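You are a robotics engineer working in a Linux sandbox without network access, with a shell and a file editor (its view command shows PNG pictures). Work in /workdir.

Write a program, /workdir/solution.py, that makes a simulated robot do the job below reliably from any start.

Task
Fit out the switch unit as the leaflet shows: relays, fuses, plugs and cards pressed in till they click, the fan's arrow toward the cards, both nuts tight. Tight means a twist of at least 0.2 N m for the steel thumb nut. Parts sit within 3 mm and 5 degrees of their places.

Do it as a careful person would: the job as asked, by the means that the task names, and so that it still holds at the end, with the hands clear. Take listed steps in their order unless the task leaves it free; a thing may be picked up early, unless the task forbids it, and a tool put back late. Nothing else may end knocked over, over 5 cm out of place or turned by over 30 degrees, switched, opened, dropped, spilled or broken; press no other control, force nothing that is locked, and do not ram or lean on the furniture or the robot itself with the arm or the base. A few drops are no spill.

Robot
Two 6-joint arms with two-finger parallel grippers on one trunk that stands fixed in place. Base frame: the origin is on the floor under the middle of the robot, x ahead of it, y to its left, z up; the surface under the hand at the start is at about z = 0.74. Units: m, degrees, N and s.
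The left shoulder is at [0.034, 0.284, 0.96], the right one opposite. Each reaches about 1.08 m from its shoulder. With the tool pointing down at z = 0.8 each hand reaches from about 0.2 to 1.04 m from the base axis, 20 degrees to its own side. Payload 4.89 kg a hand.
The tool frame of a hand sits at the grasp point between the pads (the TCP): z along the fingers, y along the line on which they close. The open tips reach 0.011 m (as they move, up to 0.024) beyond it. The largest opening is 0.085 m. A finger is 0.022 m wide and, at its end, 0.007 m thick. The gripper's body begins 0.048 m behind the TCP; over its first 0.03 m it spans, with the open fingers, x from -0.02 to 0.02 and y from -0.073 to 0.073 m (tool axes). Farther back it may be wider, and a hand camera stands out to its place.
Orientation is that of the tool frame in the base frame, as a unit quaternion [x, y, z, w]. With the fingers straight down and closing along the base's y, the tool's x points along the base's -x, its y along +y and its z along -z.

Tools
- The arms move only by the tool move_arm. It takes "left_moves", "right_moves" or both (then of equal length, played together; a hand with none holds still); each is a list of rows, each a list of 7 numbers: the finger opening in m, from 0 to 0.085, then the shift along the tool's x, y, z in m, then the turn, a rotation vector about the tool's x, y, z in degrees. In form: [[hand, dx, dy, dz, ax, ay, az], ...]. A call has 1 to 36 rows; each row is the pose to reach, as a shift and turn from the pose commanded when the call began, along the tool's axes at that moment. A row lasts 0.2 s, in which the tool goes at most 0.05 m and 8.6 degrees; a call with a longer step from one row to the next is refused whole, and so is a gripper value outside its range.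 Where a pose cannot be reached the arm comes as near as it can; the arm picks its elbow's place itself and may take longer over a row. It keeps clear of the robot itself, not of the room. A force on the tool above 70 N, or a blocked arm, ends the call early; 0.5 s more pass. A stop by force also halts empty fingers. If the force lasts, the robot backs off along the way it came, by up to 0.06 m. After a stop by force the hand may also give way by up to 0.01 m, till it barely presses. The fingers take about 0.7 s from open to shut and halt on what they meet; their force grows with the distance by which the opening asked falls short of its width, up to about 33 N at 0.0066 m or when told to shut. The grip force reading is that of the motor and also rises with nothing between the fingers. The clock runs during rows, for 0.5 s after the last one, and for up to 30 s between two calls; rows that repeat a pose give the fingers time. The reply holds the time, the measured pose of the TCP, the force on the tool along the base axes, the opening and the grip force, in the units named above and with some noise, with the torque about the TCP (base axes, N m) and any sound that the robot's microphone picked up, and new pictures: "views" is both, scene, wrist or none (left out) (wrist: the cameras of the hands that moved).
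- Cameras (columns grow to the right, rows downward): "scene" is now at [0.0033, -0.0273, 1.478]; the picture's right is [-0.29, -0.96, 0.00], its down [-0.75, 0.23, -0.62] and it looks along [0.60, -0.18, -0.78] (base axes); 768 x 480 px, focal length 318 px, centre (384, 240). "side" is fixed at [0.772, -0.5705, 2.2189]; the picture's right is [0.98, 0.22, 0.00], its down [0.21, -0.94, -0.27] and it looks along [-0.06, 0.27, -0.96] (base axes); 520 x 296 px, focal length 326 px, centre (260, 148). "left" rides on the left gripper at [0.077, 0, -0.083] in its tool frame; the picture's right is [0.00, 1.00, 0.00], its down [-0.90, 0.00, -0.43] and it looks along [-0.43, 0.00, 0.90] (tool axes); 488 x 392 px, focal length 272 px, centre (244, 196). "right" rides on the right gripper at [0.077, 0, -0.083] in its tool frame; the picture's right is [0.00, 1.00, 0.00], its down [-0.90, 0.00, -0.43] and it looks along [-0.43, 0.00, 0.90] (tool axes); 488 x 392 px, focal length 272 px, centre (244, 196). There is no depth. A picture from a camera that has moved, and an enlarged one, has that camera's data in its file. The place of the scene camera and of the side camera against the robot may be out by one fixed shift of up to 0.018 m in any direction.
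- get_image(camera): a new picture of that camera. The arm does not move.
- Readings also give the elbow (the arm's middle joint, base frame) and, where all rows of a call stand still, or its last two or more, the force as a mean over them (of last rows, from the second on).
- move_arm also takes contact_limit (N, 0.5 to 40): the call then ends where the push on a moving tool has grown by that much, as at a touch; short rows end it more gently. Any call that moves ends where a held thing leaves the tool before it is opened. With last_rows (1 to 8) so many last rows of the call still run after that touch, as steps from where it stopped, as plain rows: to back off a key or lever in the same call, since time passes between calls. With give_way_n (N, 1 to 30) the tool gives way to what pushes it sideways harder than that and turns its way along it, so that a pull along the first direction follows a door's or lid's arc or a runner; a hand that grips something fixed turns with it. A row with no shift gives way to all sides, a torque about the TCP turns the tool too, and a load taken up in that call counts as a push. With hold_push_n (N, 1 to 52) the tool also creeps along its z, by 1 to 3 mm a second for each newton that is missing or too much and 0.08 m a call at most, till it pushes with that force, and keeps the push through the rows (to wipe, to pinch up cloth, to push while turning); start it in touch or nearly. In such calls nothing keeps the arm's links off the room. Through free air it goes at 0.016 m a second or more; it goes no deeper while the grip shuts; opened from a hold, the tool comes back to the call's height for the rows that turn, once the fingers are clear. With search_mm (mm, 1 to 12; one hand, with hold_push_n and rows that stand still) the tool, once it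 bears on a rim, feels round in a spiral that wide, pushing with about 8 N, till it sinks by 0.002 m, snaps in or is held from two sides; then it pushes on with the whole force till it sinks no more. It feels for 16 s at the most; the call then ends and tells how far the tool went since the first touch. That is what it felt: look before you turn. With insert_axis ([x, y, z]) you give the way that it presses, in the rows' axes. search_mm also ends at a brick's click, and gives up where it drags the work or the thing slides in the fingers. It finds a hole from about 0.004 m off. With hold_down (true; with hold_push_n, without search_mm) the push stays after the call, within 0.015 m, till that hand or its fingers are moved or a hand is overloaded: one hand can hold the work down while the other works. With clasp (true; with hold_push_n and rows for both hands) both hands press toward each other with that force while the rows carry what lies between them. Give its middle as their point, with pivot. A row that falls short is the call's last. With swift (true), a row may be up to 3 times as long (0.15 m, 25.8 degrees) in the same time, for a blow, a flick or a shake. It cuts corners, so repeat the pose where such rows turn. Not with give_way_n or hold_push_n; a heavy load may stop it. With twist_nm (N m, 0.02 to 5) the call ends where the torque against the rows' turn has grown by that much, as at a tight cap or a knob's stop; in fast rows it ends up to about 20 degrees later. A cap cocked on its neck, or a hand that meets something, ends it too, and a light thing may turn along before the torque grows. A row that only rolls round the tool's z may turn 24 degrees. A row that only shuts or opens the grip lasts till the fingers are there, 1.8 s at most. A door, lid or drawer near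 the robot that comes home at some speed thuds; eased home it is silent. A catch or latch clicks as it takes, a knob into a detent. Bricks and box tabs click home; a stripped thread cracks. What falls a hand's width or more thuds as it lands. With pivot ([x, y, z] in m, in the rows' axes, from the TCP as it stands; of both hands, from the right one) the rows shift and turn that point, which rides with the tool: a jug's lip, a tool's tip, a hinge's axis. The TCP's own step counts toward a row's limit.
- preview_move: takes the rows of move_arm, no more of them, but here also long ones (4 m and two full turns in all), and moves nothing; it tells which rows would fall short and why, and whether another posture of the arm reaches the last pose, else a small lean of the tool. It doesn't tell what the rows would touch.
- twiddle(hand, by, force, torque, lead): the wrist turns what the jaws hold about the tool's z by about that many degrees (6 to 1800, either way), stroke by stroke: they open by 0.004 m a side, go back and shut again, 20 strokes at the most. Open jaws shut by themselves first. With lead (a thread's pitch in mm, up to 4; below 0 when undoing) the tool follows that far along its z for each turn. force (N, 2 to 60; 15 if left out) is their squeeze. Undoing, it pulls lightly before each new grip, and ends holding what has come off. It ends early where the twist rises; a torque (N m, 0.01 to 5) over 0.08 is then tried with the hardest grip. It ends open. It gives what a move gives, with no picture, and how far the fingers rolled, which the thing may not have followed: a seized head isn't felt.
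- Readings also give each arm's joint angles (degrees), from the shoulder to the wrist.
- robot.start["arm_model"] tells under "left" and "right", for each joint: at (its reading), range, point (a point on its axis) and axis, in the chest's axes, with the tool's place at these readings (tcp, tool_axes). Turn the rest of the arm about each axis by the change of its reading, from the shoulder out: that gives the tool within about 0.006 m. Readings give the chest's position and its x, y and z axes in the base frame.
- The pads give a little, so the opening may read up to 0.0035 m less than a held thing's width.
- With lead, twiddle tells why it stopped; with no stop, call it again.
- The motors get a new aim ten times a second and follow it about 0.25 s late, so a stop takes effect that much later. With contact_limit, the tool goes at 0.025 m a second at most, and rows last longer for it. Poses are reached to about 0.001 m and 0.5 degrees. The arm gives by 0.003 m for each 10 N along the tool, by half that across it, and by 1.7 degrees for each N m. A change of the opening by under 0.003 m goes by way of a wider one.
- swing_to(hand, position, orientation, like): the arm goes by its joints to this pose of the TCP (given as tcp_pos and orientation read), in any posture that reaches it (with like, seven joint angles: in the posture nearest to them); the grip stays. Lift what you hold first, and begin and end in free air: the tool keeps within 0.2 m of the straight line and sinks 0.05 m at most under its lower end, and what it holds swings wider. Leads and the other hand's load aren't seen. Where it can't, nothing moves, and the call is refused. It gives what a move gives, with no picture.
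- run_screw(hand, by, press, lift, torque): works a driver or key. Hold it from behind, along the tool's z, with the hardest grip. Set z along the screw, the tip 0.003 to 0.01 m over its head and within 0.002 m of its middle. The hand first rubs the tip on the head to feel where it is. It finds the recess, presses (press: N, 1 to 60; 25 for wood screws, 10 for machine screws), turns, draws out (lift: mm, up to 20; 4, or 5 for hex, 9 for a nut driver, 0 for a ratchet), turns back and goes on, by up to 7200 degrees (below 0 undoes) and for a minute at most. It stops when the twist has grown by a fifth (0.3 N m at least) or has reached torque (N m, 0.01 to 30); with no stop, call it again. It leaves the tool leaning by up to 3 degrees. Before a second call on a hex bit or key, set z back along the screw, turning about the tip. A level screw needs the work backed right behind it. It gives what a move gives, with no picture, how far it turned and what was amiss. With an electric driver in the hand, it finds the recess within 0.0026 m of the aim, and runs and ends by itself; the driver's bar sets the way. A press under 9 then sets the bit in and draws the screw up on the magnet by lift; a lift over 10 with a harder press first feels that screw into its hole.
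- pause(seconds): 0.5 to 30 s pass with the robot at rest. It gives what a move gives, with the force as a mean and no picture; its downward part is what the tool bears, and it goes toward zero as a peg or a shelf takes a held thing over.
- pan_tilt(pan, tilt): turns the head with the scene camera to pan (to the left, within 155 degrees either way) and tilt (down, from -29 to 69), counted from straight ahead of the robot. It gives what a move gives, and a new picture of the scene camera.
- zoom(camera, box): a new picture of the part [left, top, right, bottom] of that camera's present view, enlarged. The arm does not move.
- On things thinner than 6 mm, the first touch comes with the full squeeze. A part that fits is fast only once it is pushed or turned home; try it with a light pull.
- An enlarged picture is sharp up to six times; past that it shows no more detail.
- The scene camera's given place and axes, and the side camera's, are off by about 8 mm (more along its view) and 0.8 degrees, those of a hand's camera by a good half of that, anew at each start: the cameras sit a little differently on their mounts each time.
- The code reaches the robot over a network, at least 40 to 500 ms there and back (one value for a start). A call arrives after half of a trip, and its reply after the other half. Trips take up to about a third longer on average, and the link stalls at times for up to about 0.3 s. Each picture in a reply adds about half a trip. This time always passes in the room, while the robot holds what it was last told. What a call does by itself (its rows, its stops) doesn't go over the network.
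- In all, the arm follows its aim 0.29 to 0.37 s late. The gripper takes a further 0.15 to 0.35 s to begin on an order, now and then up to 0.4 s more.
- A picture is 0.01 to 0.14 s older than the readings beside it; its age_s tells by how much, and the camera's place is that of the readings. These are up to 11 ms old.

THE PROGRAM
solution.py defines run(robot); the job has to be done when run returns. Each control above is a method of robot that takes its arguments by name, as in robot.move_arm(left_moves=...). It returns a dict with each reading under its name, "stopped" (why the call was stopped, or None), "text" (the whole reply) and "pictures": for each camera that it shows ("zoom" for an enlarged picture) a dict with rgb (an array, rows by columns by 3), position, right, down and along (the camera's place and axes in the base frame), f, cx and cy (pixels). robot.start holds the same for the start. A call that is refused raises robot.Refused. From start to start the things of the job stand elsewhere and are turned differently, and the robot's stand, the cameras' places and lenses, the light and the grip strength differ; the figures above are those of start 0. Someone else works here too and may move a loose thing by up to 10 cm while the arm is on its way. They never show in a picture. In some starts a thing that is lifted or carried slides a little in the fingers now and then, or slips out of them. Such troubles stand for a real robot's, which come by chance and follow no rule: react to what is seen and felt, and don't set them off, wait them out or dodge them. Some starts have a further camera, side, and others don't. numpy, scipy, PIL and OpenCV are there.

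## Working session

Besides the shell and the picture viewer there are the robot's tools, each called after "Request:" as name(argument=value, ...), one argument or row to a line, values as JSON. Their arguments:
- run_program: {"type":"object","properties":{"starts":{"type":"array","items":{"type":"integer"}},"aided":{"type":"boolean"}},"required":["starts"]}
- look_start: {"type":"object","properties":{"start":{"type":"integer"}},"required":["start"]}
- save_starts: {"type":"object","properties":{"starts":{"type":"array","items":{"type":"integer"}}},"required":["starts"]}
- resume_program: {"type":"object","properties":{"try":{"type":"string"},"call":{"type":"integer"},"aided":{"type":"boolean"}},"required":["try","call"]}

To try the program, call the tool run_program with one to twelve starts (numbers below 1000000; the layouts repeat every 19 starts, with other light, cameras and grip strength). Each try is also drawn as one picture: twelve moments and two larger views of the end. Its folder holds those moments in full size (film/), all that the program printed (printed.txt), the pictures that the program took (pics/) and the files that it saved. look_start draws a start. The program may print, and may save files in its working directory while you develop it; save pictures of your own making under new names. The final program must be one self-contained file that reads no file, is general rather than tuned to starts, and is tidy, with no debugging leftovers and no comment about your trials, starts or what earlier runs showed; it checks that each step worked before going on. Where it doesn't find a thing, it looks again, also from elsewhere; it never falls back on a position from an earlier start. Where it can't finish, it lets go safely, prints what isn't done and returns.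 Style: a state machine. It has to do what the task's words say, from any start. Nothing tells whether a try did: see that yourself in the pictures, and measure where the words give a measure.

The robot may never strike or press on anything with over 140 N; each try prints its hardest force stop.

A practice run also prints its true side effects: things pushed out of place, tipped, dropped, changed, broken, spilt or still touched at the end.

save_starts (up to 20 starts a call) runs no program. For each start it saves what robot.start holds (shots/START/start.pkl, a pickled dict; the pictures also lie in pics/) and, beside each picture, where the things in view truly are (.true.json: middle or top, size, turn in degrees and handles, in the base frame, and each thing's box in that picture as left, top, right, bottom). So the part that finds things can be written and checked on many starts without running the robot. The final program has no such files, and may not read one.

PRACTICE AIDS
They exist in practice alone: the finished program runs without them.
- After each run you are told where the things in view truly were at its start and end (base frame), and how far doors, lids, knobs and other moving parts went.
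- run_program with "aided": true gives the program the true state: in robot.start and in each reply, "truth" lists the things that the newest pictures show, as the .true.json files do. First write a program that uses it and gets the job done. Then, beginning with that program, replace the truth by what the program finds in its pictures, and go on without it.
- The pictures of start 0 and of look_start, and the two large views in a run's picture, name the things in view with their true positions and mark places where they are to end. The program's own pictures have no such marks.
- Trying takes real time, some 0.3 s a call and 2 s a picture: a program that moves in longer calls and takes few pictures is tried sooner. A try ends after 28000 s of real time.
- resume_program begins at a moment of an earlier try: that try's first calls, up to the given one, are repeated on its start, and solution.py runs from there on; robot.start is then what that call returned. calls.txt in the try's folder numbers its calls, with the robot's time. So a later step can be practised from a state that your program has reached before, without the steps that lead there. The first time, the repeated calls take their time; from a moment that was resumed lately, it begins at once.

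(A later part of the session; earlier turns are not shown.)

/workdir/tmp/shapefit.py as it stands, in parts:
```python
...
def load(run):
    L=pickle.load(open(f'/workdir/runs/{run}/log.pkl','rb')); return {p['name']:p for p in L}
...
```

```bash
cd /workdir; cat src/c_vision.py src/d_arm.py; cat dev/rec.py; cat dev/e6.py
```

```text
# ---------------------------------------------------------------- pictures

HUES = {"red": (357, 11), "orange": (23, 11), "yellow": (49, 12), "green": (120, 21), "board": (150, 19),
        "blue": (215, 17), "purple": (268, 24)}
TABLE_COLOUR = np.array([0.432, 0.51, 0.485])


def ramp(value, start, end):
    return np.clip((value - start) / (end - start), 0, 1)


def likeness(hsv, colour):
    """How much each pixel (hue in degrees, saturation and value in 0..1) looks like the colour."""
    hue, saturation, value = hsv[..., 0], hsv[..., 1], hsv[..., 2]
    if colour in HUES:
        middle, half = HUES[colour]
        floor = {"purple": 0.2, "green": 0.22, "board": 0.24}.get(colour, 0.26)
        return (ramp(np.abs(wrap(hue - middle)), half + 4, half - 3) * ramp(saturation, floor, floor + 0.12)
                * ramp(value * saturation, 0.04, 0.09))
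    if colour == "black":
        return ramp(value, 0.6, 0.42) * ramp(value * saturation, 0.13, 0.08) * ramp(np.abs(hue - 155), 15, 40).clip(
            ramp(value * saturation, 0.05, 0.02), 1)
    if colour == "white":
        return ramp(value, 0.36, 0.52) * ramp(saturation, 0.22, 0.13)
    return np.full(hue.shape, 0.5, np.float32)


class View:
    """A picture, and its camera's pose corrected by `error` (true pose in the frame of the stated one)."""

    def __init__(self, picture, error=np.eye(4), gains=1.0):
        self.rgb = np.asarray(picture["rgb"])
        axes = np.stack([picture["right"], picture["down"], picture["along"]], 1)
        self.stated = pose(picture["position"], Rotation.from_matrix(axes).as_matrix())
        self.pose = self.stated @ error
        self.f, self.centre = picture["f"], np.array([picture["cx"], picture["cy"]]) - 0.5
        self.size = np.array(self.rgb.shape[1::-1])
        self.smooth = cv2.GaussianBlur((self.rgb / 255 * gains).astype(np.float32), (0, 0), 0.7)
        self.hidden_by = []
        self._masks = {}

    def mask(self, colour):
        if colour not in self._masks:
            self._masks[colour] = likeness(cv2.cvtColor(self.smooth, cv2.COLOR_RGB2HSV), colour)
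        return self._masks[colour]

    def pixels(self, local):
        return self.centre + self.f * local[..., :2] / np.maximum(local[..., 2:], 1e-3)

    def project(self, points):
        return self.pixels(apply(inverse(self.pose), points))

    def rays(self, pixels):
        flat = (np.asarray(pixels) - self.centre) / self.f
        return np.concatenate([flat, np.ones_like(flat[..., :1])], -1) @ self.pose[:3, :3].T

    def on_level(self, pixels, height):
        rays = self.rays(pixels)
        return self.pose[:3, 3] + rays * (height - self.pose[2, 3]) / rays[..., 2:]

    def inside(self, pixels, margin=0):
        return np.all((pixels >= margin) & (pixels <= self.size - 1 - margin), -1)

    def unhidden(self, points, things=()):
        """Which points have a free line of sight past the things, each (shape, pose)."""
        free = np.ones(len(points), bool)
        for shape, T in [*self.hidden_by, *things]:
            eye = apply(inverse(T), self.pose[:3, 3])
            free &= shape.cast(eye, apply(inverse(T), points) - eye, 0.3 * MM)[0] > 0.99
        return free


def sample(image, pixels):
    pixels = pixels.astype(np.float32)
    return cv2.remap(image, pixels[..., 0], pixels[..., 1], cv2.INTER_LINEAR, borderMode=cv2.BORDER_REPLICATE)


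class Edges:
    """The edges of a shape that a view should show, and the best matches within `reach` (m) of each."""

    def __init__(self, view, shape, T, reach, things=()):
        self.view = view
        points, tangents = shape.edges()
        world = apply(T, points)
        pixels = view.project(world)
        along = view.project(apply(T, points + tangents * MM)) - pixels
        depth = apply(inverse(view.pose), world)[:, 2]
        keep = view.inside(pixels, 3) & (depth > 0.02) & (np.linalg.norm(along, axis=1) * depth / view.f > 0.25 * MM)
        eye = apply(inverse(T), view.pose[:3, 3])
        keep[keep] = shape.cast(eye, points[keep] - eye, -0.15 * MM)[0] > 0.997
        keep[keep] = view.unhidden(world[keep], things)
        index = np.flatnonzero(keep)
        along = unit_vector(along[index])
        normals = along[:, ::-1] * (1, -1)
        hits = [shape.cast(eye, view.rays(pixels[index] + normals * side) @ T[:3, :3]) for side in (-1.5, 1.5)]
        before, after = (shape.colours[box] for _, box, _ in hits)
        with np.errstate(invalid="ignore"):
            crease = (hits[0][2] != hits[1][2]) | (np.abs(hits[0][0] - hits[1][0]) > 0.004)
        keep = ((before != after) | crease) & ~(np.isin(before, ("none", "dull")) & np.isin(after, ("none", "dull")))
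        self.index = index[keep]
        self.points, self.normals = points[self.index], normals[keep]
        self.pixel_size = depth[self.index] / view.f
        self.start = pixels[self.index]
        self.outline = (before != after)[keep]
        if len(self.index):
            self._match(along[keep], before[keep], after[keep], reach)

    def _match(self, along, before, after, reach):
        span = int(np.clip(reach / np.median(self.pixel_size), 3, 60)) + 3
        offsets = np.arange(-span, span + 1.0)
        line = self.start[:, None] + offsets[:, None] * self.normals[:, None]
        profile = sum(sample(self.view.smooth, line + along[:, None] * k) for k in (-1.5, 0, 1.5)) / 3
        root = np.sqrt(profile + 0.01)
        slope = np.linalg.norm(root[:, 2:] - root[:, :-2], axis=2)
        left, middle, right = slope[:, 1:-3], slope[:, 2:-2], slope[:, 3:-1]
        score = np.where((middle > left) & (middle >= right), middle / (middle + 0.06), 0)
        score *= self.view.inside(line[:, 3:-3], 1)
        hsv = cv2.cvtColor(profile, cv2.COLOR_RGB2HSV)
        for colour in set(before) | set(after):
            if colour in HUES or colour in ("black", "white"):
                like = likeness(hsv, colour)
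                for mine, other, here, there in ((before, after, like[:, 1:-5], like[:, 5:-1]),
                                                 (after, before, like[:, 5:-1], like[:, 1:-5])):
                    rows = mine == colour
                    score[rows] *= 0.1 + 0.9 * here[rows]
                    rows &= other != colour
                    score[rows] *= 1 - (0.6 if colour in HUES else 0.3) * there[rows]
        best = np.argsort(-score, axis=1)[:, :4]
        peak = offsets[3:-3] + 0.5 * (left - right) / np.minimum(left - 2 * middle + right, -1e-6)
        self.offsets = np.take_along_axis(peak, best, 1)
        self.scores = np.take_along_axis(score, best, 1) * np.where(self.outline, 1, 0.6)[:, None]

    def moved(self, to_camera):
        """How far (pixels) each edge point lies from where it was sought, along its normal."""
        return ((self.view.pixels(apply(to_camera, self.points)) - self.start) * self.normals).sum(1)

    def pull(self, moved, spread):
        """Per edge point: the way to its match (pixels) and how much that counts (0..1)."""
        miss = self.offsets - moved[:, None]
        width = np.maximum(spread / self.pixel_size, 0.7)[:, None]
        weight = self.scores * np.exp(-0.5 * (miss / width) ** 2) + 1e-12
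        total = weight.sum(1)
        return (weight * miss).sum(1) / total, total / (total + 0.12)


def fit(shape, views, place, slack, reaches, things=()):
    """Fit numbers x, starting from zero and known to within `slack`, so the shape's edges meet the views'.

    place(x) gives the shape's pose and the camera's pose for each view. Returns x, the share of
    outline that was matched, and how well each number is now known.
    """
    slack = np.asarray(slack, float)
    x, quality, information = np.zeros(len(slack)), 0.0, np.eye(len(slack))

    def relative(values):
        T, cameras = place(values)
        return [inverse(camera) @ T for camera in cameras]

    for reach in reaches:
        found = [Edges(view, shape, view.pose @ C, reach, things) for view, C in zip(views, relative(x))]
        used = [i for i, edges in enumerate(found) if len(edges.index)]
        if not used:
            break
        for spread in reach * np.array([0.6, 0.45, 0.3, 0.2, 0.15]):
            now, varied = relative(x), [relative(x + step) for step in np.diag(slack * 0.01)]
            information, push, matched = np.eye(len(x)), -x / slack, []
            for i in used:
                edges = found[i]
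                moved = edges.moved(now[i])
                miss, weight = edges.pull(moved, spread)
                matched.append(weight[edges.outline])
                slopes = np.stack([edges.moved(other[i]) - moved for other in varied], 1) / 0.01
                weight = weight / (0.3 + (max(spread, 0.3 * MM) / edges.pixel_size) ** 2) * min(1, 60 / len(weight))
                information += slopes.T @ (slopes * weight[:, None])
                push += slopes.T @ (weight * miss)
            x = x + np.linalg.solve(information, push) * slack
            matched = np.concatenate(matched)
            quality = matched.sum() / (len(matched) + 10)
    return x, quality, np.sqrt(np.diag(np.linalg.inv(information))) * slack


def fit_pose(shape, views, T, slack, reaches, things=(), frame=None):
    """Refine a pose by shifts and turns about the shape's middle, along the axes of `frame` (default: base)."""
    pivot = pose(apply(T, shape.middle), None if frame is None else frame[:3, :3])
    rest = inverse(pivot) @ T
    slack = np.concatenate([np.multiply(slack[:3], MM), np.radians(slack[3:])])
    x, quality, _ = fit(shape, views, lambda v: (pivot @ nudge(v) @ rest, [view.pose for view in views]),
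                        slack, reaches, things)
    return pivot @ nudge(x) @ rest, quality


# ---------------------------------------------------------------- the arms

CAMERA_PLACE = np.array([0.077, 0, -0.083])
CAMERA_MOUNT = pose(CAMERA_PLACE) @ turn(Y, -25.5) @ turn(Z, 90)
DOWN = turn(Y, 180)
WIDE = 0.085


def tip_reach(opening):
    """How far the fingertips stand beyond the TCP."""
    link = 0.05715
    return 0.024 - link + np.sqrt(link ** 2 - (opening / 2 - 0.0062) ** 2)


def gripper_boxes(opening):
    half, tip = opening / 2 / MM, tip_reach(opening) / MM
    boxes = [("black", 20, 30, (-62, -45)), ("black", 20, 45, (-100, -62)), ("black", 38, 38, (-200, -100)),
             ("black", (-56, -30), 19, (-118, -79)), ("black", (63, 99), 16, (-113, -80)),
             ("black", (38, 63), 8, (-125, -100))]
    for s in (-1, 1):
        boxes += [("black", 11, (s * half, s * (half + 7)), (tip - 7, tip)),
                  ("black", 11, (s * half, s * (half + 13.5)), (tip - 38, tip - 7)),
                  ("black", 15, (s * half, s * (half + 20)), (tip - 44, tip - 38)),
                  ("black", 19, (s * min(half, 20), s * (half + 31)), (tip - 62, tip - 44)),
                  ("black", 19, (s * 20, s * (63 + 0.3 * half)), (tip - 108, tip - 62))]
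    return boxes


@functools.lru_cache(maxsize=None)
def _gripper(opening_mm):
    return Shape(gripper_boxes(opening_mm * MM), spacing=4)


def gripper(opening):
    return _gripper(int(round(opening / MM)))


class Arm:
    """One arm: its readings, its kinematics and its moves. Poses are those of the tool, in the base frame."""

    def __init__(self, rig, name):
        self.rig, self.name = rig, name
        self.side = 1 if name == "left" else -1
        self.opening = WIDE
        self.camera_error, self.gains = np.eye(4), 1.0
        model = rig.robot.start["arm_model"][name]
        points = np.array(model["point"]) + rig.reading["chest position"]
        across = np.array(model["axis"][1])

        def span(i, j):
            step = points[j] - points[i]
            return np.linalg.norm(step - across * (step @ across))

        self.base = points[0]
        self.upper_arm, self.forearm = span(1, 3), span(3, 4)
        self.wrist = abs((points[6] - points[5]) @ model["axis"][5])
        self.offset = (points[6] - points[0]) @ across
        tool = np.array(model["tcp"]) + rig.reading["chest position"]
        self.hand = (tool - points[5]) @ np.array(model["tool_axes"][2])

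    # -- readings

    def read(self, key):
        return self.rig.reading[f"{self.name}_{key}"]

    @property
    def pose(self):
        return pose(self.read("tcp_pos"), Rotation.from_quat(self.read("orientation")).as_matrix())

    @property
    def width(self):
        return self.read("grip_width")

    @property
    def force(self):
        return np.array(self.rig.reading.get(f"{self.name}_mean force", self.read("force")))

    # -- kinematics

    def frame(self, position, direction):
        """The wrist's middle, the arm plane's normal and the last joint but one's axis."""
        middle = position - direction * self.hand
        out = middle - self.base
        angle = np.arctan2(out[1], out[0]) - np.arcsin(np.clip(self.offset / np.hypot(*out[:2]), -1, 1))
        normal = np.array([-np.sin(angle), np.cos(angle), 0])
        return middle, normal, unit_vector(np.cross(direction, normal))

    def roll(self, T):
        axis = self.frame(T[:3, 3], T[:3, 2])[2]
        return np.degrees(np.arctan2(-T[:3, 1] @ axis, -T[:3, 0] @ axis))

    def with_roll(self, position, direction, roll):
        axis = self.frame(position, direction)[2]
        return pose(position, np.stack([-axis, np.cross(axis, direction), direction], 1)) @ turn(Z, -roll)

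    def reserve(self, T):
        """How much farther (m) the arm could stretch at this pose; below zero it can't take the pose."""
        middle, normal, axis = self.frame(T[:3, 3], T[:3, 2])
        stretch = np.linalg.norm(middle - axis * self.wrist - normal * self.offset - self.base)
        if abs(self.roll(T)) > 170 or abs(T[:3, 2] @ normal) > 0.91 or stretch < 0.23:
            return -1.0
        return self.upper_arm + self.forearm - 0.008 - stretch

    def wrist_points(self, T):
        """Points along the wrist's links, which are 0.06 m in radius at most."""
        middle, normal, axis = self.frame(T[:3, 3], T[:3, 2])
        corner = middle - axis * self.wrist
        return np.array([middle, middle - T[:3, 2] * 0.02, corner, corner - normal * self.offset / 2,
                         corner - normal * self.offset])

    def between(self, A, B, speed=1.0):
        """Poses from A to B, one per row, on a way that keeps the last joint off its stops."""
        roll_a, roll_b = self.roll(A), self.roll(B)
        swing = np.degrees(np.arccos(np.clip(A[:3, 2] @ B[:3, 2], -1, 1)))
        count = max(1, int(np.ceil(max(gap_between(A, B)[0] / 0.045, swing / 8) / speed)))
        while True:
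            way = [self.with_roll(A[:3, 3] + s * (B[:3, 3] - A[:3, 3]),
                                  unit_vector(A[:3, 2] + s * (B[:3, 2] - A[:3, 2])), roll_a + s * (roll_b - roll_a))
                   for s in np.arange(1, count + 1) / count]
            widest = max(gap_between(P, Q)[1] for P, Q in zip([A] + way, way))
            if widest <= 8.3:
                return way
            count = max(count + 1, int(count * widest / 8.3))

    # -- moves

    def play(self, way, opening=None, **options):
        """Go through the poses, one per row, counted from the present pose."""
        if opening is not None:
            self.opening = float(np.clip(opening, 0, WIDE))
        origin = self.pose
        for first in range(0, len(way), 36):
            steps = [inverse(origin) @ T for T in way[first:first + 36]]
            rows = [[self.opening, *map(float, T[:3, 3]), *map(float, rotation_vector(T))] for T in steps]
            reply = self.rig.call("move_arm", **{self.name + "_moves": rows}, **options)
            origin = way[min(first + 35, len(way) - 1)]
            if reply["stopped"]:
                break
        return reply

    def move(self, *targets, opening=None, speed=1.0, rest=1, **options):
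        way, here = [], self.pose
        for target in targets:
            way += self.between(here, target, speed)
            here = target
        return self.play(way + [here] * rest, opening, **options)

    def settle(self, target, within=0.4 * MM, tries=3):
        """Take out what is left between the measured pose and the target."""
        for _ in range(tries):
            distance, angle = gap_between(self.pose, target)
            if distance < within and angle < 0.35:
                return
            self.move(target)

    def set_fingers(self, opening):
        return self.play([self.pose] * 2, opening)

    # -- pictures

    def view(self, picture):
        """The picture as a view whose camera stands where the tool's reading puts it."""
        axes = np.stack([picture["right"], picture["down"], picture["along"]], 1)
        place = self.pose[:3, 3] + axes @ CAMERA_MOUNT[:3, :3].T @ CAMERA_PLACE
        view = View({**picture, "position": place}, self.camera_error, self.gains)
        view.tool = view.stated @ inverse(CAMERA_MOUNT)
        view.hidden_by = [(gripper(self.width), view.tool)]
        return view

    def picture(self, point=None, field=None):
        """The hand camera's whole view, or `field` metres of it around a point."""
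        if point is None:
            return self.view(self.rig.call("get_image", camera=self.name)["pictures"][self.name])
        lens = self.rig.robot.start["pictures"][self.name]
        size = np.array(lens["rgb"].shape[1::-1])
        local = apply(inverse(self.pose @ CAMERA_MOUNT @ self.camera_error), point)
        depth = max(local[2], 0.03)
        half = size / 2 * np.clip(field * lens["f"] / depth / size[1], 1 / 6, 1)
        middle = np.clip([lens["cx"], lens["cy"]] + lens["f"] * local[:2] / depth, half, size - half)
        box = [float(v) for v in (*(middle - half), *(middle + half))]
        return self.view(self.rig.call("zoom", camera=self.name, box=box)["pictures"]["zoom"])


class Rig:
    """The robot, with its latest readings."""

    def __init__(self, robot):
        self.robot, self.reading = robot, robot.start
        self.left, self.right = self.arms = Arm(self, "left"), Arm(self, "right")

    def call(self, control, **arguments):
        reply = getattr(self.robot, control)(**arguments)
        if "left_tcp_pos" in reply:
            self.reading = reply
        return reply


import pickle as _pk, time as _tm
class Rec:
    """development only: records all calls"""
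    def __init__(s,robot):
        s._r=robot; s.start=robot.start; s.Refused=robot.Refused; s.log=[('start',{},robot.start)]; s.n=0
    def __getattr__(s,name):
        def f(**k):
            s.n+=1
            t=_tm.time(); r=getattr(s._r,name)(**k); s.log.append((name,k,{**r,'real':_tm.time()-t,'wall':_tm.time()})); return r
        return f
    def save(s):
        out=[]
        for n,k,r in s.log:
            r=dict(r); r['pictures']={c:{**p,'rgb':cv2.imencode('.png',np.asarray(p['rgb']))[1]} for c,p in r.get('pictures',{}).items()}
            out.append((n,k,r))
        _pk.dump(out,open('rec.pkl','wb'))
def rep(tag,a,r=None,U=None):
    r=r or a.rig.reading; T=a.pose if U is None else inverse(U)@a.pose
    extra={k:v for k,v in r.items() if not k.startswith(('left_','right_','chest','head','left j','right j','stopped in')) and k not in('text','pictures','time_s','truth') and v is not None}
    if 'stopped' in extra: extra['stopped']=extra['stopped'].split(';')[0].replace('stopped in ','')[:90]
    print(f"[{a.rig.robot.n}] {tag}: p {np.round(T[:3,3]*1000,1)} F {np.round(a.force,1)} w {a.width*1000:.1f} g {a.read('grasp_force')}",extra or '')
def snap(a,name,point=None,field=None):
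    v=a.picture(point,field); cv2.imwrite(name+'.png',v.rgb[:,:,::-1]); return v
def scene_snap(rig,name,point,half=64):
    p=rig.robot.start['pictures']['scene']; v=View(p); u=v.project(np.array(point))
    r=rig.call('zoom',camera='scene',box=[float(u[0]-half),float(u[1]-half*0.625),float(u[0]+half),float(u[1]+half*0.625)])
    cv2.imwrite(name+'.png',r['pictures']['zoom']['rgb'][:,:,::-1])
def run(robot):
    r=Rec(robot)
    try: main(r)
    finally: r.save()
def main(robot):
    rig=Rig(robot); a=rig.right
    rig.left.move(shift(0.45,0.6,1.1)@DOWN,opening=0.04)
    U=shift(0.7549,-0.0007,0.7703)@turn(Z,-90)
    TOP=turn(Y,180)   # closing along part y
    def pick(T,G,w,extra=0.01,up=0.12):
        P=T@G
        a.move(shift(z=0.1)@a.pose if a.pose[2,3]<0.9 else a.pose,shift(z=0.12)@P,shift(z=0.03)@P,opening=w+extra); a.settle(shift(z=0.03)@P,0.001); a.move(P,speed=0.5); a.settle(P); rep('at',a)
        Gm=inverse(T)@a.pose
        a.set_fingers(0); rep('shut',a); a.move(shift(z=0.04)@P,shift(z=up)@P); rep('lifted',a); Gm[:3,3]-=Gm[:3,1]*(Gm[:3,1]@(Gm[:3,3]-G[:3,3])); return Gm
    def down(): return [float(v) for v in a.pose[:3,:3].T@-Z]
    def over(S,G,h,hi=0.1):
        P=S@G; a.move(shift(z=h+hi)@P,shift(z=h)@P); a.settle(shift(z=h)@P); rep('over',a,U=U); print('goal',((inverse(U)@P)[:3,3]*1000).round(1))
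    # fuse: lying, x up, blades toward yaw+? 
    T=shift(0.553,0.038,0.744)@turn(Z,24)@turn(Y,-88)@shift(z=-0.0165)
    v=None
    def grip(tilt,flip,corner,g):
        R=turn(Y,tilt)@TOP@turn(Z,flip); z=R[:3,2]; x=R[:3,0]*np.sign(R[0,0])
        return pose(np.array(corner)*MM+x*0.011-z*tip_reach(g),R[:3,:3])
    G=grip(45,0,(-3,0,25),0.028)
    a.move(shift(z=0.1)@T@G,opening=0.04); snap(a,'f0',T[:3,3],0.08); print(apply(T@G,CAMERA_PLACE),apply(T,[0,0,0.03]),T[:3,0])
    G=pick(T,G,0.028); snap(a,'f1',apply(a.pose,[0,0,0.022]),0.07)
    S=U@shift(FUSE_X[0]*MM,FRONT_ROW*MM,0.0033)
    over(S,G,0.016,0.06); snap(a,'f2',S[:3,3]+[0,0,0.02],0.08); scene_snap(rig,'f3',S[:3,3])
    r=a.play([a.pose]*5,hold_push_n=25,search_mm=3,insert_axis=down()); rep('search',a,r,U)
    r=a.play([a.pose]*2); rep(' still',a,r,U); snap(a,'f4',S[:3,3]+[0,0,0.02],0.08)
    a.set_fingers(0.036); rep('open',a,U=U); a.move(shift(z=0.1)@a.pose)
    P=S@shift(z=0.033+0.024)@TOP@turn(Z,180)
    a.move(shift(z=0.04)@P,shift(z=0.01)@P,opening=0); snap(a,'f5',S[:3,3]+[0,0,0.02],0.08)
    r=a.play([a.pose]*15,hold_push_n=40); rep('press',a,r,U)
    # card
    T=shift(0.832,-0.312,0.744)@turn(Z,-90); G=shift(0,-0.017,0.0765+0.024)@TOP@turn(Z,90)
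    if abs(a.roll(T@G))>90: G=G@turn(Z,180)
    G=pick(T,G,0.012,up=0.13); snap(a,'c0'); scene_snap(rig,'c1',a.pose[:3,3]-[0,0,0.05],48)
    S=U@shift(CARD_X[2]*MM,REAR_ROW*MM,0.001)
    over(S,G,0.072,0.02); snap(a,'c2',S[:3,3]+[0,0,0.09],0.13); scene_snap(rig,'c3',S[:3,3]+[0,0,0.08],48)
    r=a.play([a.pose]*5,hold_push_n=30,search_mm=3); rep('search',a,r,U)
    r=a.play([a.pose]*15,hold_push_n=40); rep('press',a,r,U)
    a.move(shift(z=0.02)@a.pose,contact_limit=38); rep('up',a,U=U)
    a.set_fingers(0.022); rep('open',a,U=U); a.move(shift(z=0.1)@a.pose)
    # fan
    T=shift(0.728,-0.496,0.74)@turn(Z,-135); G=shift(0,0,0.04+0.024)@TOP@turn(Z,90)
    if abs(a.roll(T@G))>90: G=G@turn(Z,180)
    G=pick(T,G,0.025,up=0.15); snap(a,'n0')
    S=U@shift(FAN_X*MM,REAR_ROW*MM,0.0)
    over(S,G,0.039,0.08)
    r=a.play([a.pose]*5,hold_push_n=20,search_mm=3); rep('search',a,r,U)
    a.set_fingers(0.035); rep('open',a,U=U); a.move(shift(z=0.1)@a.pose)
    T=shift(0.832,-0.385,0.744)@turn(Z,-90); G=shift(0,0,0.045+0.024)@TOP@turn(Z,90)
    if abs(a.roll(T@G))>90: G=G@turn(Z,180)
    G=pick(T,G,0.008,extra=0.008,up=0.15); snap(a,'n1')
    S=U@shift(FILTER_X*MM,REAR_ROW*MM,0.0)
    over(S,G,0.039,0.08)
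    r=a.play([a.pose]*5,hold_push_n=20,search_mm=3); rep('search',a,r,U)
    a.set_fingers(0.018); rep('open',a,U=U); a.move(shift(z=0.1)@a.pose)
    # bar
    T=shift(0.692,-0.336,0.74)@turn(Z,-89); G=shift(0,0,0.0025+0.024)@TOP
    G=pick(T,G,0.018,up=0.17); snap(a,'b0')
    S=U@shift(-73*MM,POST_Y*MM,0.075)
    over(S,G,0.024,0.03); snap(a,'b1')
    r=a.play([a.pose]*5,hold_push_n=10,search_mm=3); rep('search',a,r,U); snap(a,'b2')
    a.set_fingers(0.028); rep('open',a,U=U); a.move(shift(z=0.06)@a.pose)
    # nut
    T=shift(0.5985,-0.288,0.74); G=shift(0,0,0.005+0.024)@DOWN
    G=pick(T,G,0.026,extra=0.02,up=0.17); snap(a,'t0',apply(a.pose,[0,0,0.022]),0.06)
    S=U@shift(POST_X[1]*MM,POST_Y*MM,0.085)@turn(Z,90)
    over(S,G,0.014,0.03); snap(a,'t1',apply(a.pose,[0,0,0.03]),0.08)
    r=a.play([a.pose]*5,hold_push_n=6,search_mm=3); rep('search',a,r,U); snap(a,'t2',apply(a.pose,[0,0,0.03]),0.08)
    for k in range(3):
        r=rig.call('twiddle',hand='right',by=1500,force=15,torque=0.3,lead=1.0); rep('twiddle',a,r,U); print(r['text'][:400] if not r['text'].startswith('time') else r['text'][-400:])
        if r['stopped']: break
    a.opening=0.04; a.move(shift(z=0.05)@a.pose); snap(a,'t3',S[:3,3],0.08)
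    a.move(shift(0.55,-0.5,1.05)@DOWN); scene_snap(rig,'scene',U[:3,3]+[0,0,0.03])
```

```bash
cd /workdir; ls runs/008_start4; cat tmp/mont.py; cd runs/008_start4; python3 ../../tmp/mont.py ../../tmp/a.png 3 1 f0.png f1.png f2.png f3.png f4.png f5.png; tail -c 1500 printed.txt
```

```text
b0.png
b1.png
b2.png
c0.png
c1.png
c2.png
c3.png
calls.txt
f0.png
f1.png
f2.png
f3.png
f4.png
f5.png
film
film.png
n0.png
n1.png
pics
printed.txt
rec.pkl
scene.png
solution.py
t0.png
t1.png
t2.png
t3.png
import sys,cv2,numpy as np
# usage: mont.py out cols scale files...
out,cols,sc=sys.argv[1],int(sys.argv[2]),float(sys.argv[3])
ims=[]
for f in sys.argv[4:]:
    im=cv2.imread(f); im=cv2.resize(im,None,fx=sc,fy=sc,interpolation=cv2.INTER_AREA if sc<1 else cv2.INTER_CUBIC)
    cv2.putText(im,'/'.join(f.split('/')[-2:])[-28:-4],(3,12),0,0.42,(0,255,255),1); ims.append(im)
H=max(i.shape[0] for i in ims); W=max(i.shape[1] for i in ims)
ims=[np.pad(i,((0,H-i.shape[0]),(0,W-i.shape[1]),(0,0))) for i in ims]
while len(ims)%cols: ims.append(ims[0]*0)
cv2.imwrite(out,np.vstack([np.hstack(ims[i:i+cols]) for i in range(0,len(ims),cols)]))
0.0001, -0.0001], 'stops so far': '1, the hardest at 70 N'}
[103] open: p [-71.9  69.5  99.4] F [-0.   0.   0.6] w 28.1 g 0.1 {'stops so far': '1, the hardest at 70 N'}
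[110] at: p [ 599.7 -287.5  769.3] F [ 0.4  0.3 -0.8] w 46.1 g 0.0 {'stops so far': '1, the hardest at 70 N'}
[111] shut: p [ 599.8 -287.4  768.6] F [ 0.  0. -0.] w 26.5 g 36.0 {'stops so far': '1, the hardest at 70 N'}
[112] lifted: p [ 599.5 -289.3  939.8] F [-0.2 -0.6 -1.1] w 26.5 g 35.9 {'stops so far': '1, the hardest at 70 N'}
[117] over: p [ 14.7  74.5 128.4] F [-0.3  0.3  0.6] w 26.5 g 36.2 {'stops so far': '1, the hardest at 70 N'}
goal [ 15.   73.3 114.3]
[119] search: p [ 16.6  78.2 117. ] F [-0.2 -0.2  4.8] w 26.0 g 36.0 {'stopped': 'row 5 (right hand): it sank and bears again, or is held from two sides', 'the right tool went since the first touch': [0.0042, -0.0018, -0.0054], 'stops so far': '1, the hardest at 70 N'}
[121] twiddle: p [ 15.5  71.1 115. ] F [-0.4  2.3  0.3] w 5.5 g 35.5 {'stopped': 'the grip shut on nothing', 'stops so far': '1, the hardest at 70 N', 'fingers rolled': 130.0, 'strokes': 2}
04]
right_grip_width: 0.0055
right_grasp_force: 35.5
right_joint angles: [18.6, 59.5, 0.0, 37.4, 96.8, 89.0, -31.1]
right_elbow: [0.406, -0.2988, 1.1742]
chest position: [-0.0001, -0.0001, 0.9599]
chest axes: [[1.0, 0.0, -0.0001], [0.0, 1.0, 0.0], [0.0001, 0.0, 1.0]]
head pan, tilt: [-5.3, 46.1]
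stops so far: 1, the hardest at 70 N
fingers rolled: 130.0
strokes: 2
stopped: the grip shut on nothing
```

View /workdir/tmp/a.png

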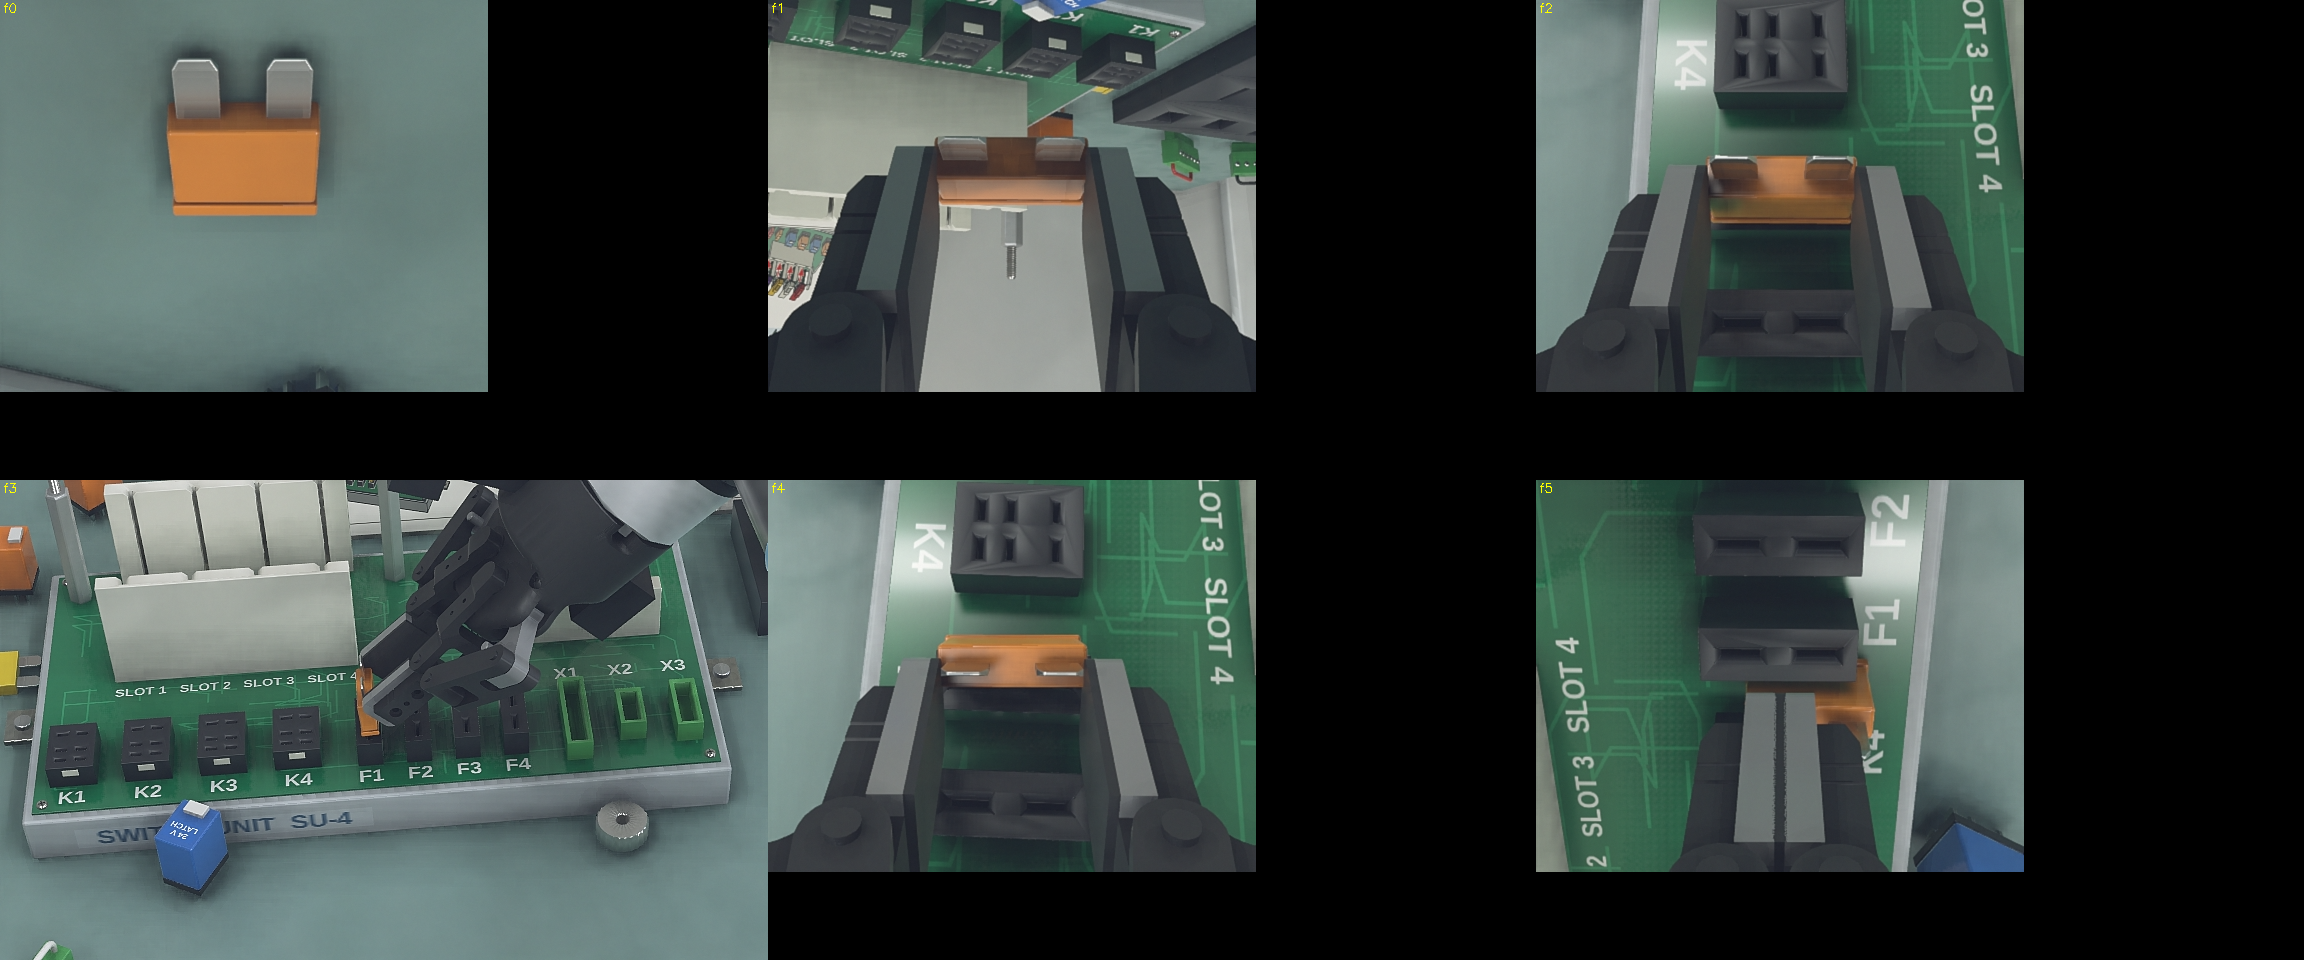

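```bash
cd /workdir/runs/008_start4; python3 ../../tmp/mont.py ../../tmp/a.png 4 0.9 c0.png c2.png n0.png n1.png b0.png b1.png t0.png t1.png t2.png t3.png; python3 ../../tmp/mont.py ../../tmp/b.png 2 1 c1.png c3.png scene.png; python3 - <<'E'
import pickle
L=pickle.load(open('rec.pkl','rb'))
t0=L[1][2]['wall']
for i,(n,k,r) in enumerate(L):
    if i==0: continue
    rows=len(k.get('right_moves',k.get('left_moves',[])))
    print(i,n,rows,r.get('time_s'),round(r['real'],2),end=' | ')
print()
for i in (94,119,121): print(L[i][2]['text'][:200],'...',L[i][2]['stopped'])
E
```

```text
1 move_arm 11 3.0 3.18 | 2 move_arm 11 5.9 3.53 | 3 zoom 0 None 1.13 | 4 move_arm 8 8.4 2.53 | 5 move_arm 2 9.6 1.18 | 6 move_arm 2 10.7 1.19 | 7 move_arm 2 11.9 1.25 | 8 move_arm 3 13.2 2.25 | 9 move_arm 2 14.4 1.47 | 10 move_arm 2 15.5 1.18 | 11 move_arm 2 16.7 1.34 | 12 move_arm 2 18.2 1.82 | 13 move_arm 4 19.8 2.86 | 14 zoom 0 None 0.71 | 15 move_arm 21 24.9 7.77 | 16 move_arm 2 26.0 2.33 | 17 move_arm 2 27.4 2.17 | 18 move_arm 2 28.6 1.89 | 19 zoom 0 None 0.76 | 20 zoom 0 None 1.18 | 21 move_arm 5 46.4 31.03 | 22 move_arm 2 47.5 2.31 | 23 zoom 0 None 0.68 | 24 move_arm 2 49.6 2.73 | 25 move_arm 4 51.2 1.99 | 26 move_arm 25 57.0 7.72 | 27 zoom 0 None 0.9 | 28 move_arm 15 59.8 4.59 | 29 move_arm 17 64.0 5.64 | 30 move_arm 2 65.2 1.52 | 31 move_arm 2 66.3 1.42 | 32 move_arm 3 67.7 1.53 | 33 move_arm 2 68.9 1.58 | 34 move_arm 2 70.0 1.39 | 35 move_arm 2 71.3 2.31 | 36 move_arm 2 73.1 2.4 | 37 move_arm 4 74.7 2.61 | 38 get_image 0 None 0.84 | 39 zoom 0 None 1.07 | 40 move_arm 11 77.9 5.37 | 41 move_arm 2 79.0 2.12 | 42 move_arm 2 80.2 1.73 | 43 move_arm 2 81.4 1.81 | 44 zoom 0 None 0.73 | 45 zoom 0 None 0.86 | 46 move_arm 5 103.8 35.43 | 47 move_arm 15 107.6 6.34 | 48 move_arm 2 109.3 3.64 | 49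 move_arm 2 111.3 3.34 | 50 move_arm 4 112.9 1.9 | 51 move_arm 17 117.4 5.86 | 52 move_arm 2 118.6 1.86 | 53 move_arm 2 119.8 1.28 | 54 move_arm 2 120.9 1.37 | 55 move_arm 3 122.3 1.66 | 56 move_arm 2 123.5 1.33 | 57 move_arm 2 124.6 1.36 | 58 move_arm 2 125.8 1.72 | 59 move_arm 2 127.5 2.8 | 60 move_arm 5 129.3 3.05 | 61 get_image 0 None 0.69 | 62 move_arm 13 132.8 5.77 | 63 move_arm 2 133.9 2.4 | 64 move_arm 2 135.1 2.03 | 65 move_arm 2 136.3 2.27 | 66 move_arm 5 145.3 16.28 | 67 move_arm 2 146.8 2.75 | 68 move_arm 4 148.4 2.28 | 69 move_arm 11 151.8 4.24 | 70 move_arm 2 152.9 1.46 | 71 move_arm 2 154.1 1.81 | 72 move_arm 2 155.2 1.46 | 73 move_arm 3 156.6 1.96 | 74 move_arm 2 157.8 2.03 | 75 move_arm 2 158.9 1.97 | 76 move_arm 2 160.1 1.94 | 77 move_arm 2 161.7 2.93 | 78 move_arm 5 163.4 3.54 | 79 get_image 0 None 0.84 | 80 move_arm 9 166.1 4.13 | 81 move_arm 2 167.3 1.95 | 82 move_arm 2 168.5 2.03 | 83 move_arm 2 169.6 1.79 | 84 move_arm 5 174.1 7.44 | 85 move_arm 2 176.0 2.64 | 86 move_arm 4 177.6 1.68 | 87 move_arm 16 181.8 4.31 | 88 move_arm 2 182.9 1.46 | 89 move_arm 3 184.3 1.47 | 90 move_arm 2 185.4 1.54 | 91 move_arm 2 186.6 1.25 | 92 move_arm 2 187.8 1.28 | 93 move_arm 2 189.4 2.32 | 94 move_arm 5 191.6 2.88 | 95 get_image 0 None 0.73 | 96 move_arm 12 194.6 3.94 | 97 move_arm 2 195.9 2.45 | 98 move_arm 2 196.8 1.28 | 99 move_arm 2 198.2 1.58 | 100 get_image 0 None 0.95 | 101 move_arm 5 217.2 36.15 | 102 get_image 0 None 1.3 | 103 move_arm 2 219.5 3.1 | 104 move_arm 3 220.7 1.51 | 105 move_arm 16 225.4 6.33 | 106 move_arm 2 226.6 1.52 | 107 move_arm 3 227.9 1.01 | 108 move_arm 2 229.1 0.68 | 109 move_arm 2 230.3 1.2 | 110 move_arm 2 231.4 0.95 | 111 move_arm 2 233.2 1.61 | 112 move_arm 5 235.0 2.65 | 113 zoom 0 None 0.63 | 114 move_arm 10 237.8 4.55 | 115 move_arm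 2 239.0 2.01 | 116 move_arm 2 240.2 2.57 | 117 move_arm 2 241.3 2.16 | 118 zoom 0 None 1.05 | 119 move_arm 5 251.9 22.41 | 120 zoom 0 None 0.67 | 121 twiddle 0 273.9 30.96 | 122 move_arm 3 275.2 2.27 | 123 zoom 0 None 0.5 | 124 move_arm 14 278.9 4.07 | 125 zoom 0 None 0.91 | 
time_s: 191.6
left_tcp_pos: [0.4449, 0.5996, 1.0969]
left_orientation: [0.003, 1.0, 0.0, -0.001]
left_force: [0.4, -1.2, 1.3]
left_wrist_torque: [0.0, -0.02, -0.01]
left_grip_width: 0.0406
left_grasp_ ... stopped in row 5 (right hand): the held thing left the tool; the commanded pose is now the measured one
time_s: 251.9
left_tcp_pos: [0.4448, 0.5996, 1.097]
left_orientation: [0.003, 1.0, 0.0, -0.001]
left_force: [-0.2, -0.5, -0.9]
left_mean force: [-0.01, -0.08, -0.07]
left_wrist_torque: [-0.05, 0.01, - ... stopped in row 5 (right hand): it sank and bears again, or is held from two sides; the commanded pose is now the measured one
time_s: 273.9
left_tcp_pos: [0.4448, 0.5996, 1.097]
left_orientation: [0.003, 1.0, 0.0, -0.001]
left_force: [1.1, 0.3, -0.1]
left_mean force: [0.08, -0.07, -0.07]
left_wrist_torque: [0.0, 0.04, 0.01]
 ... the grip shut on nothing
```

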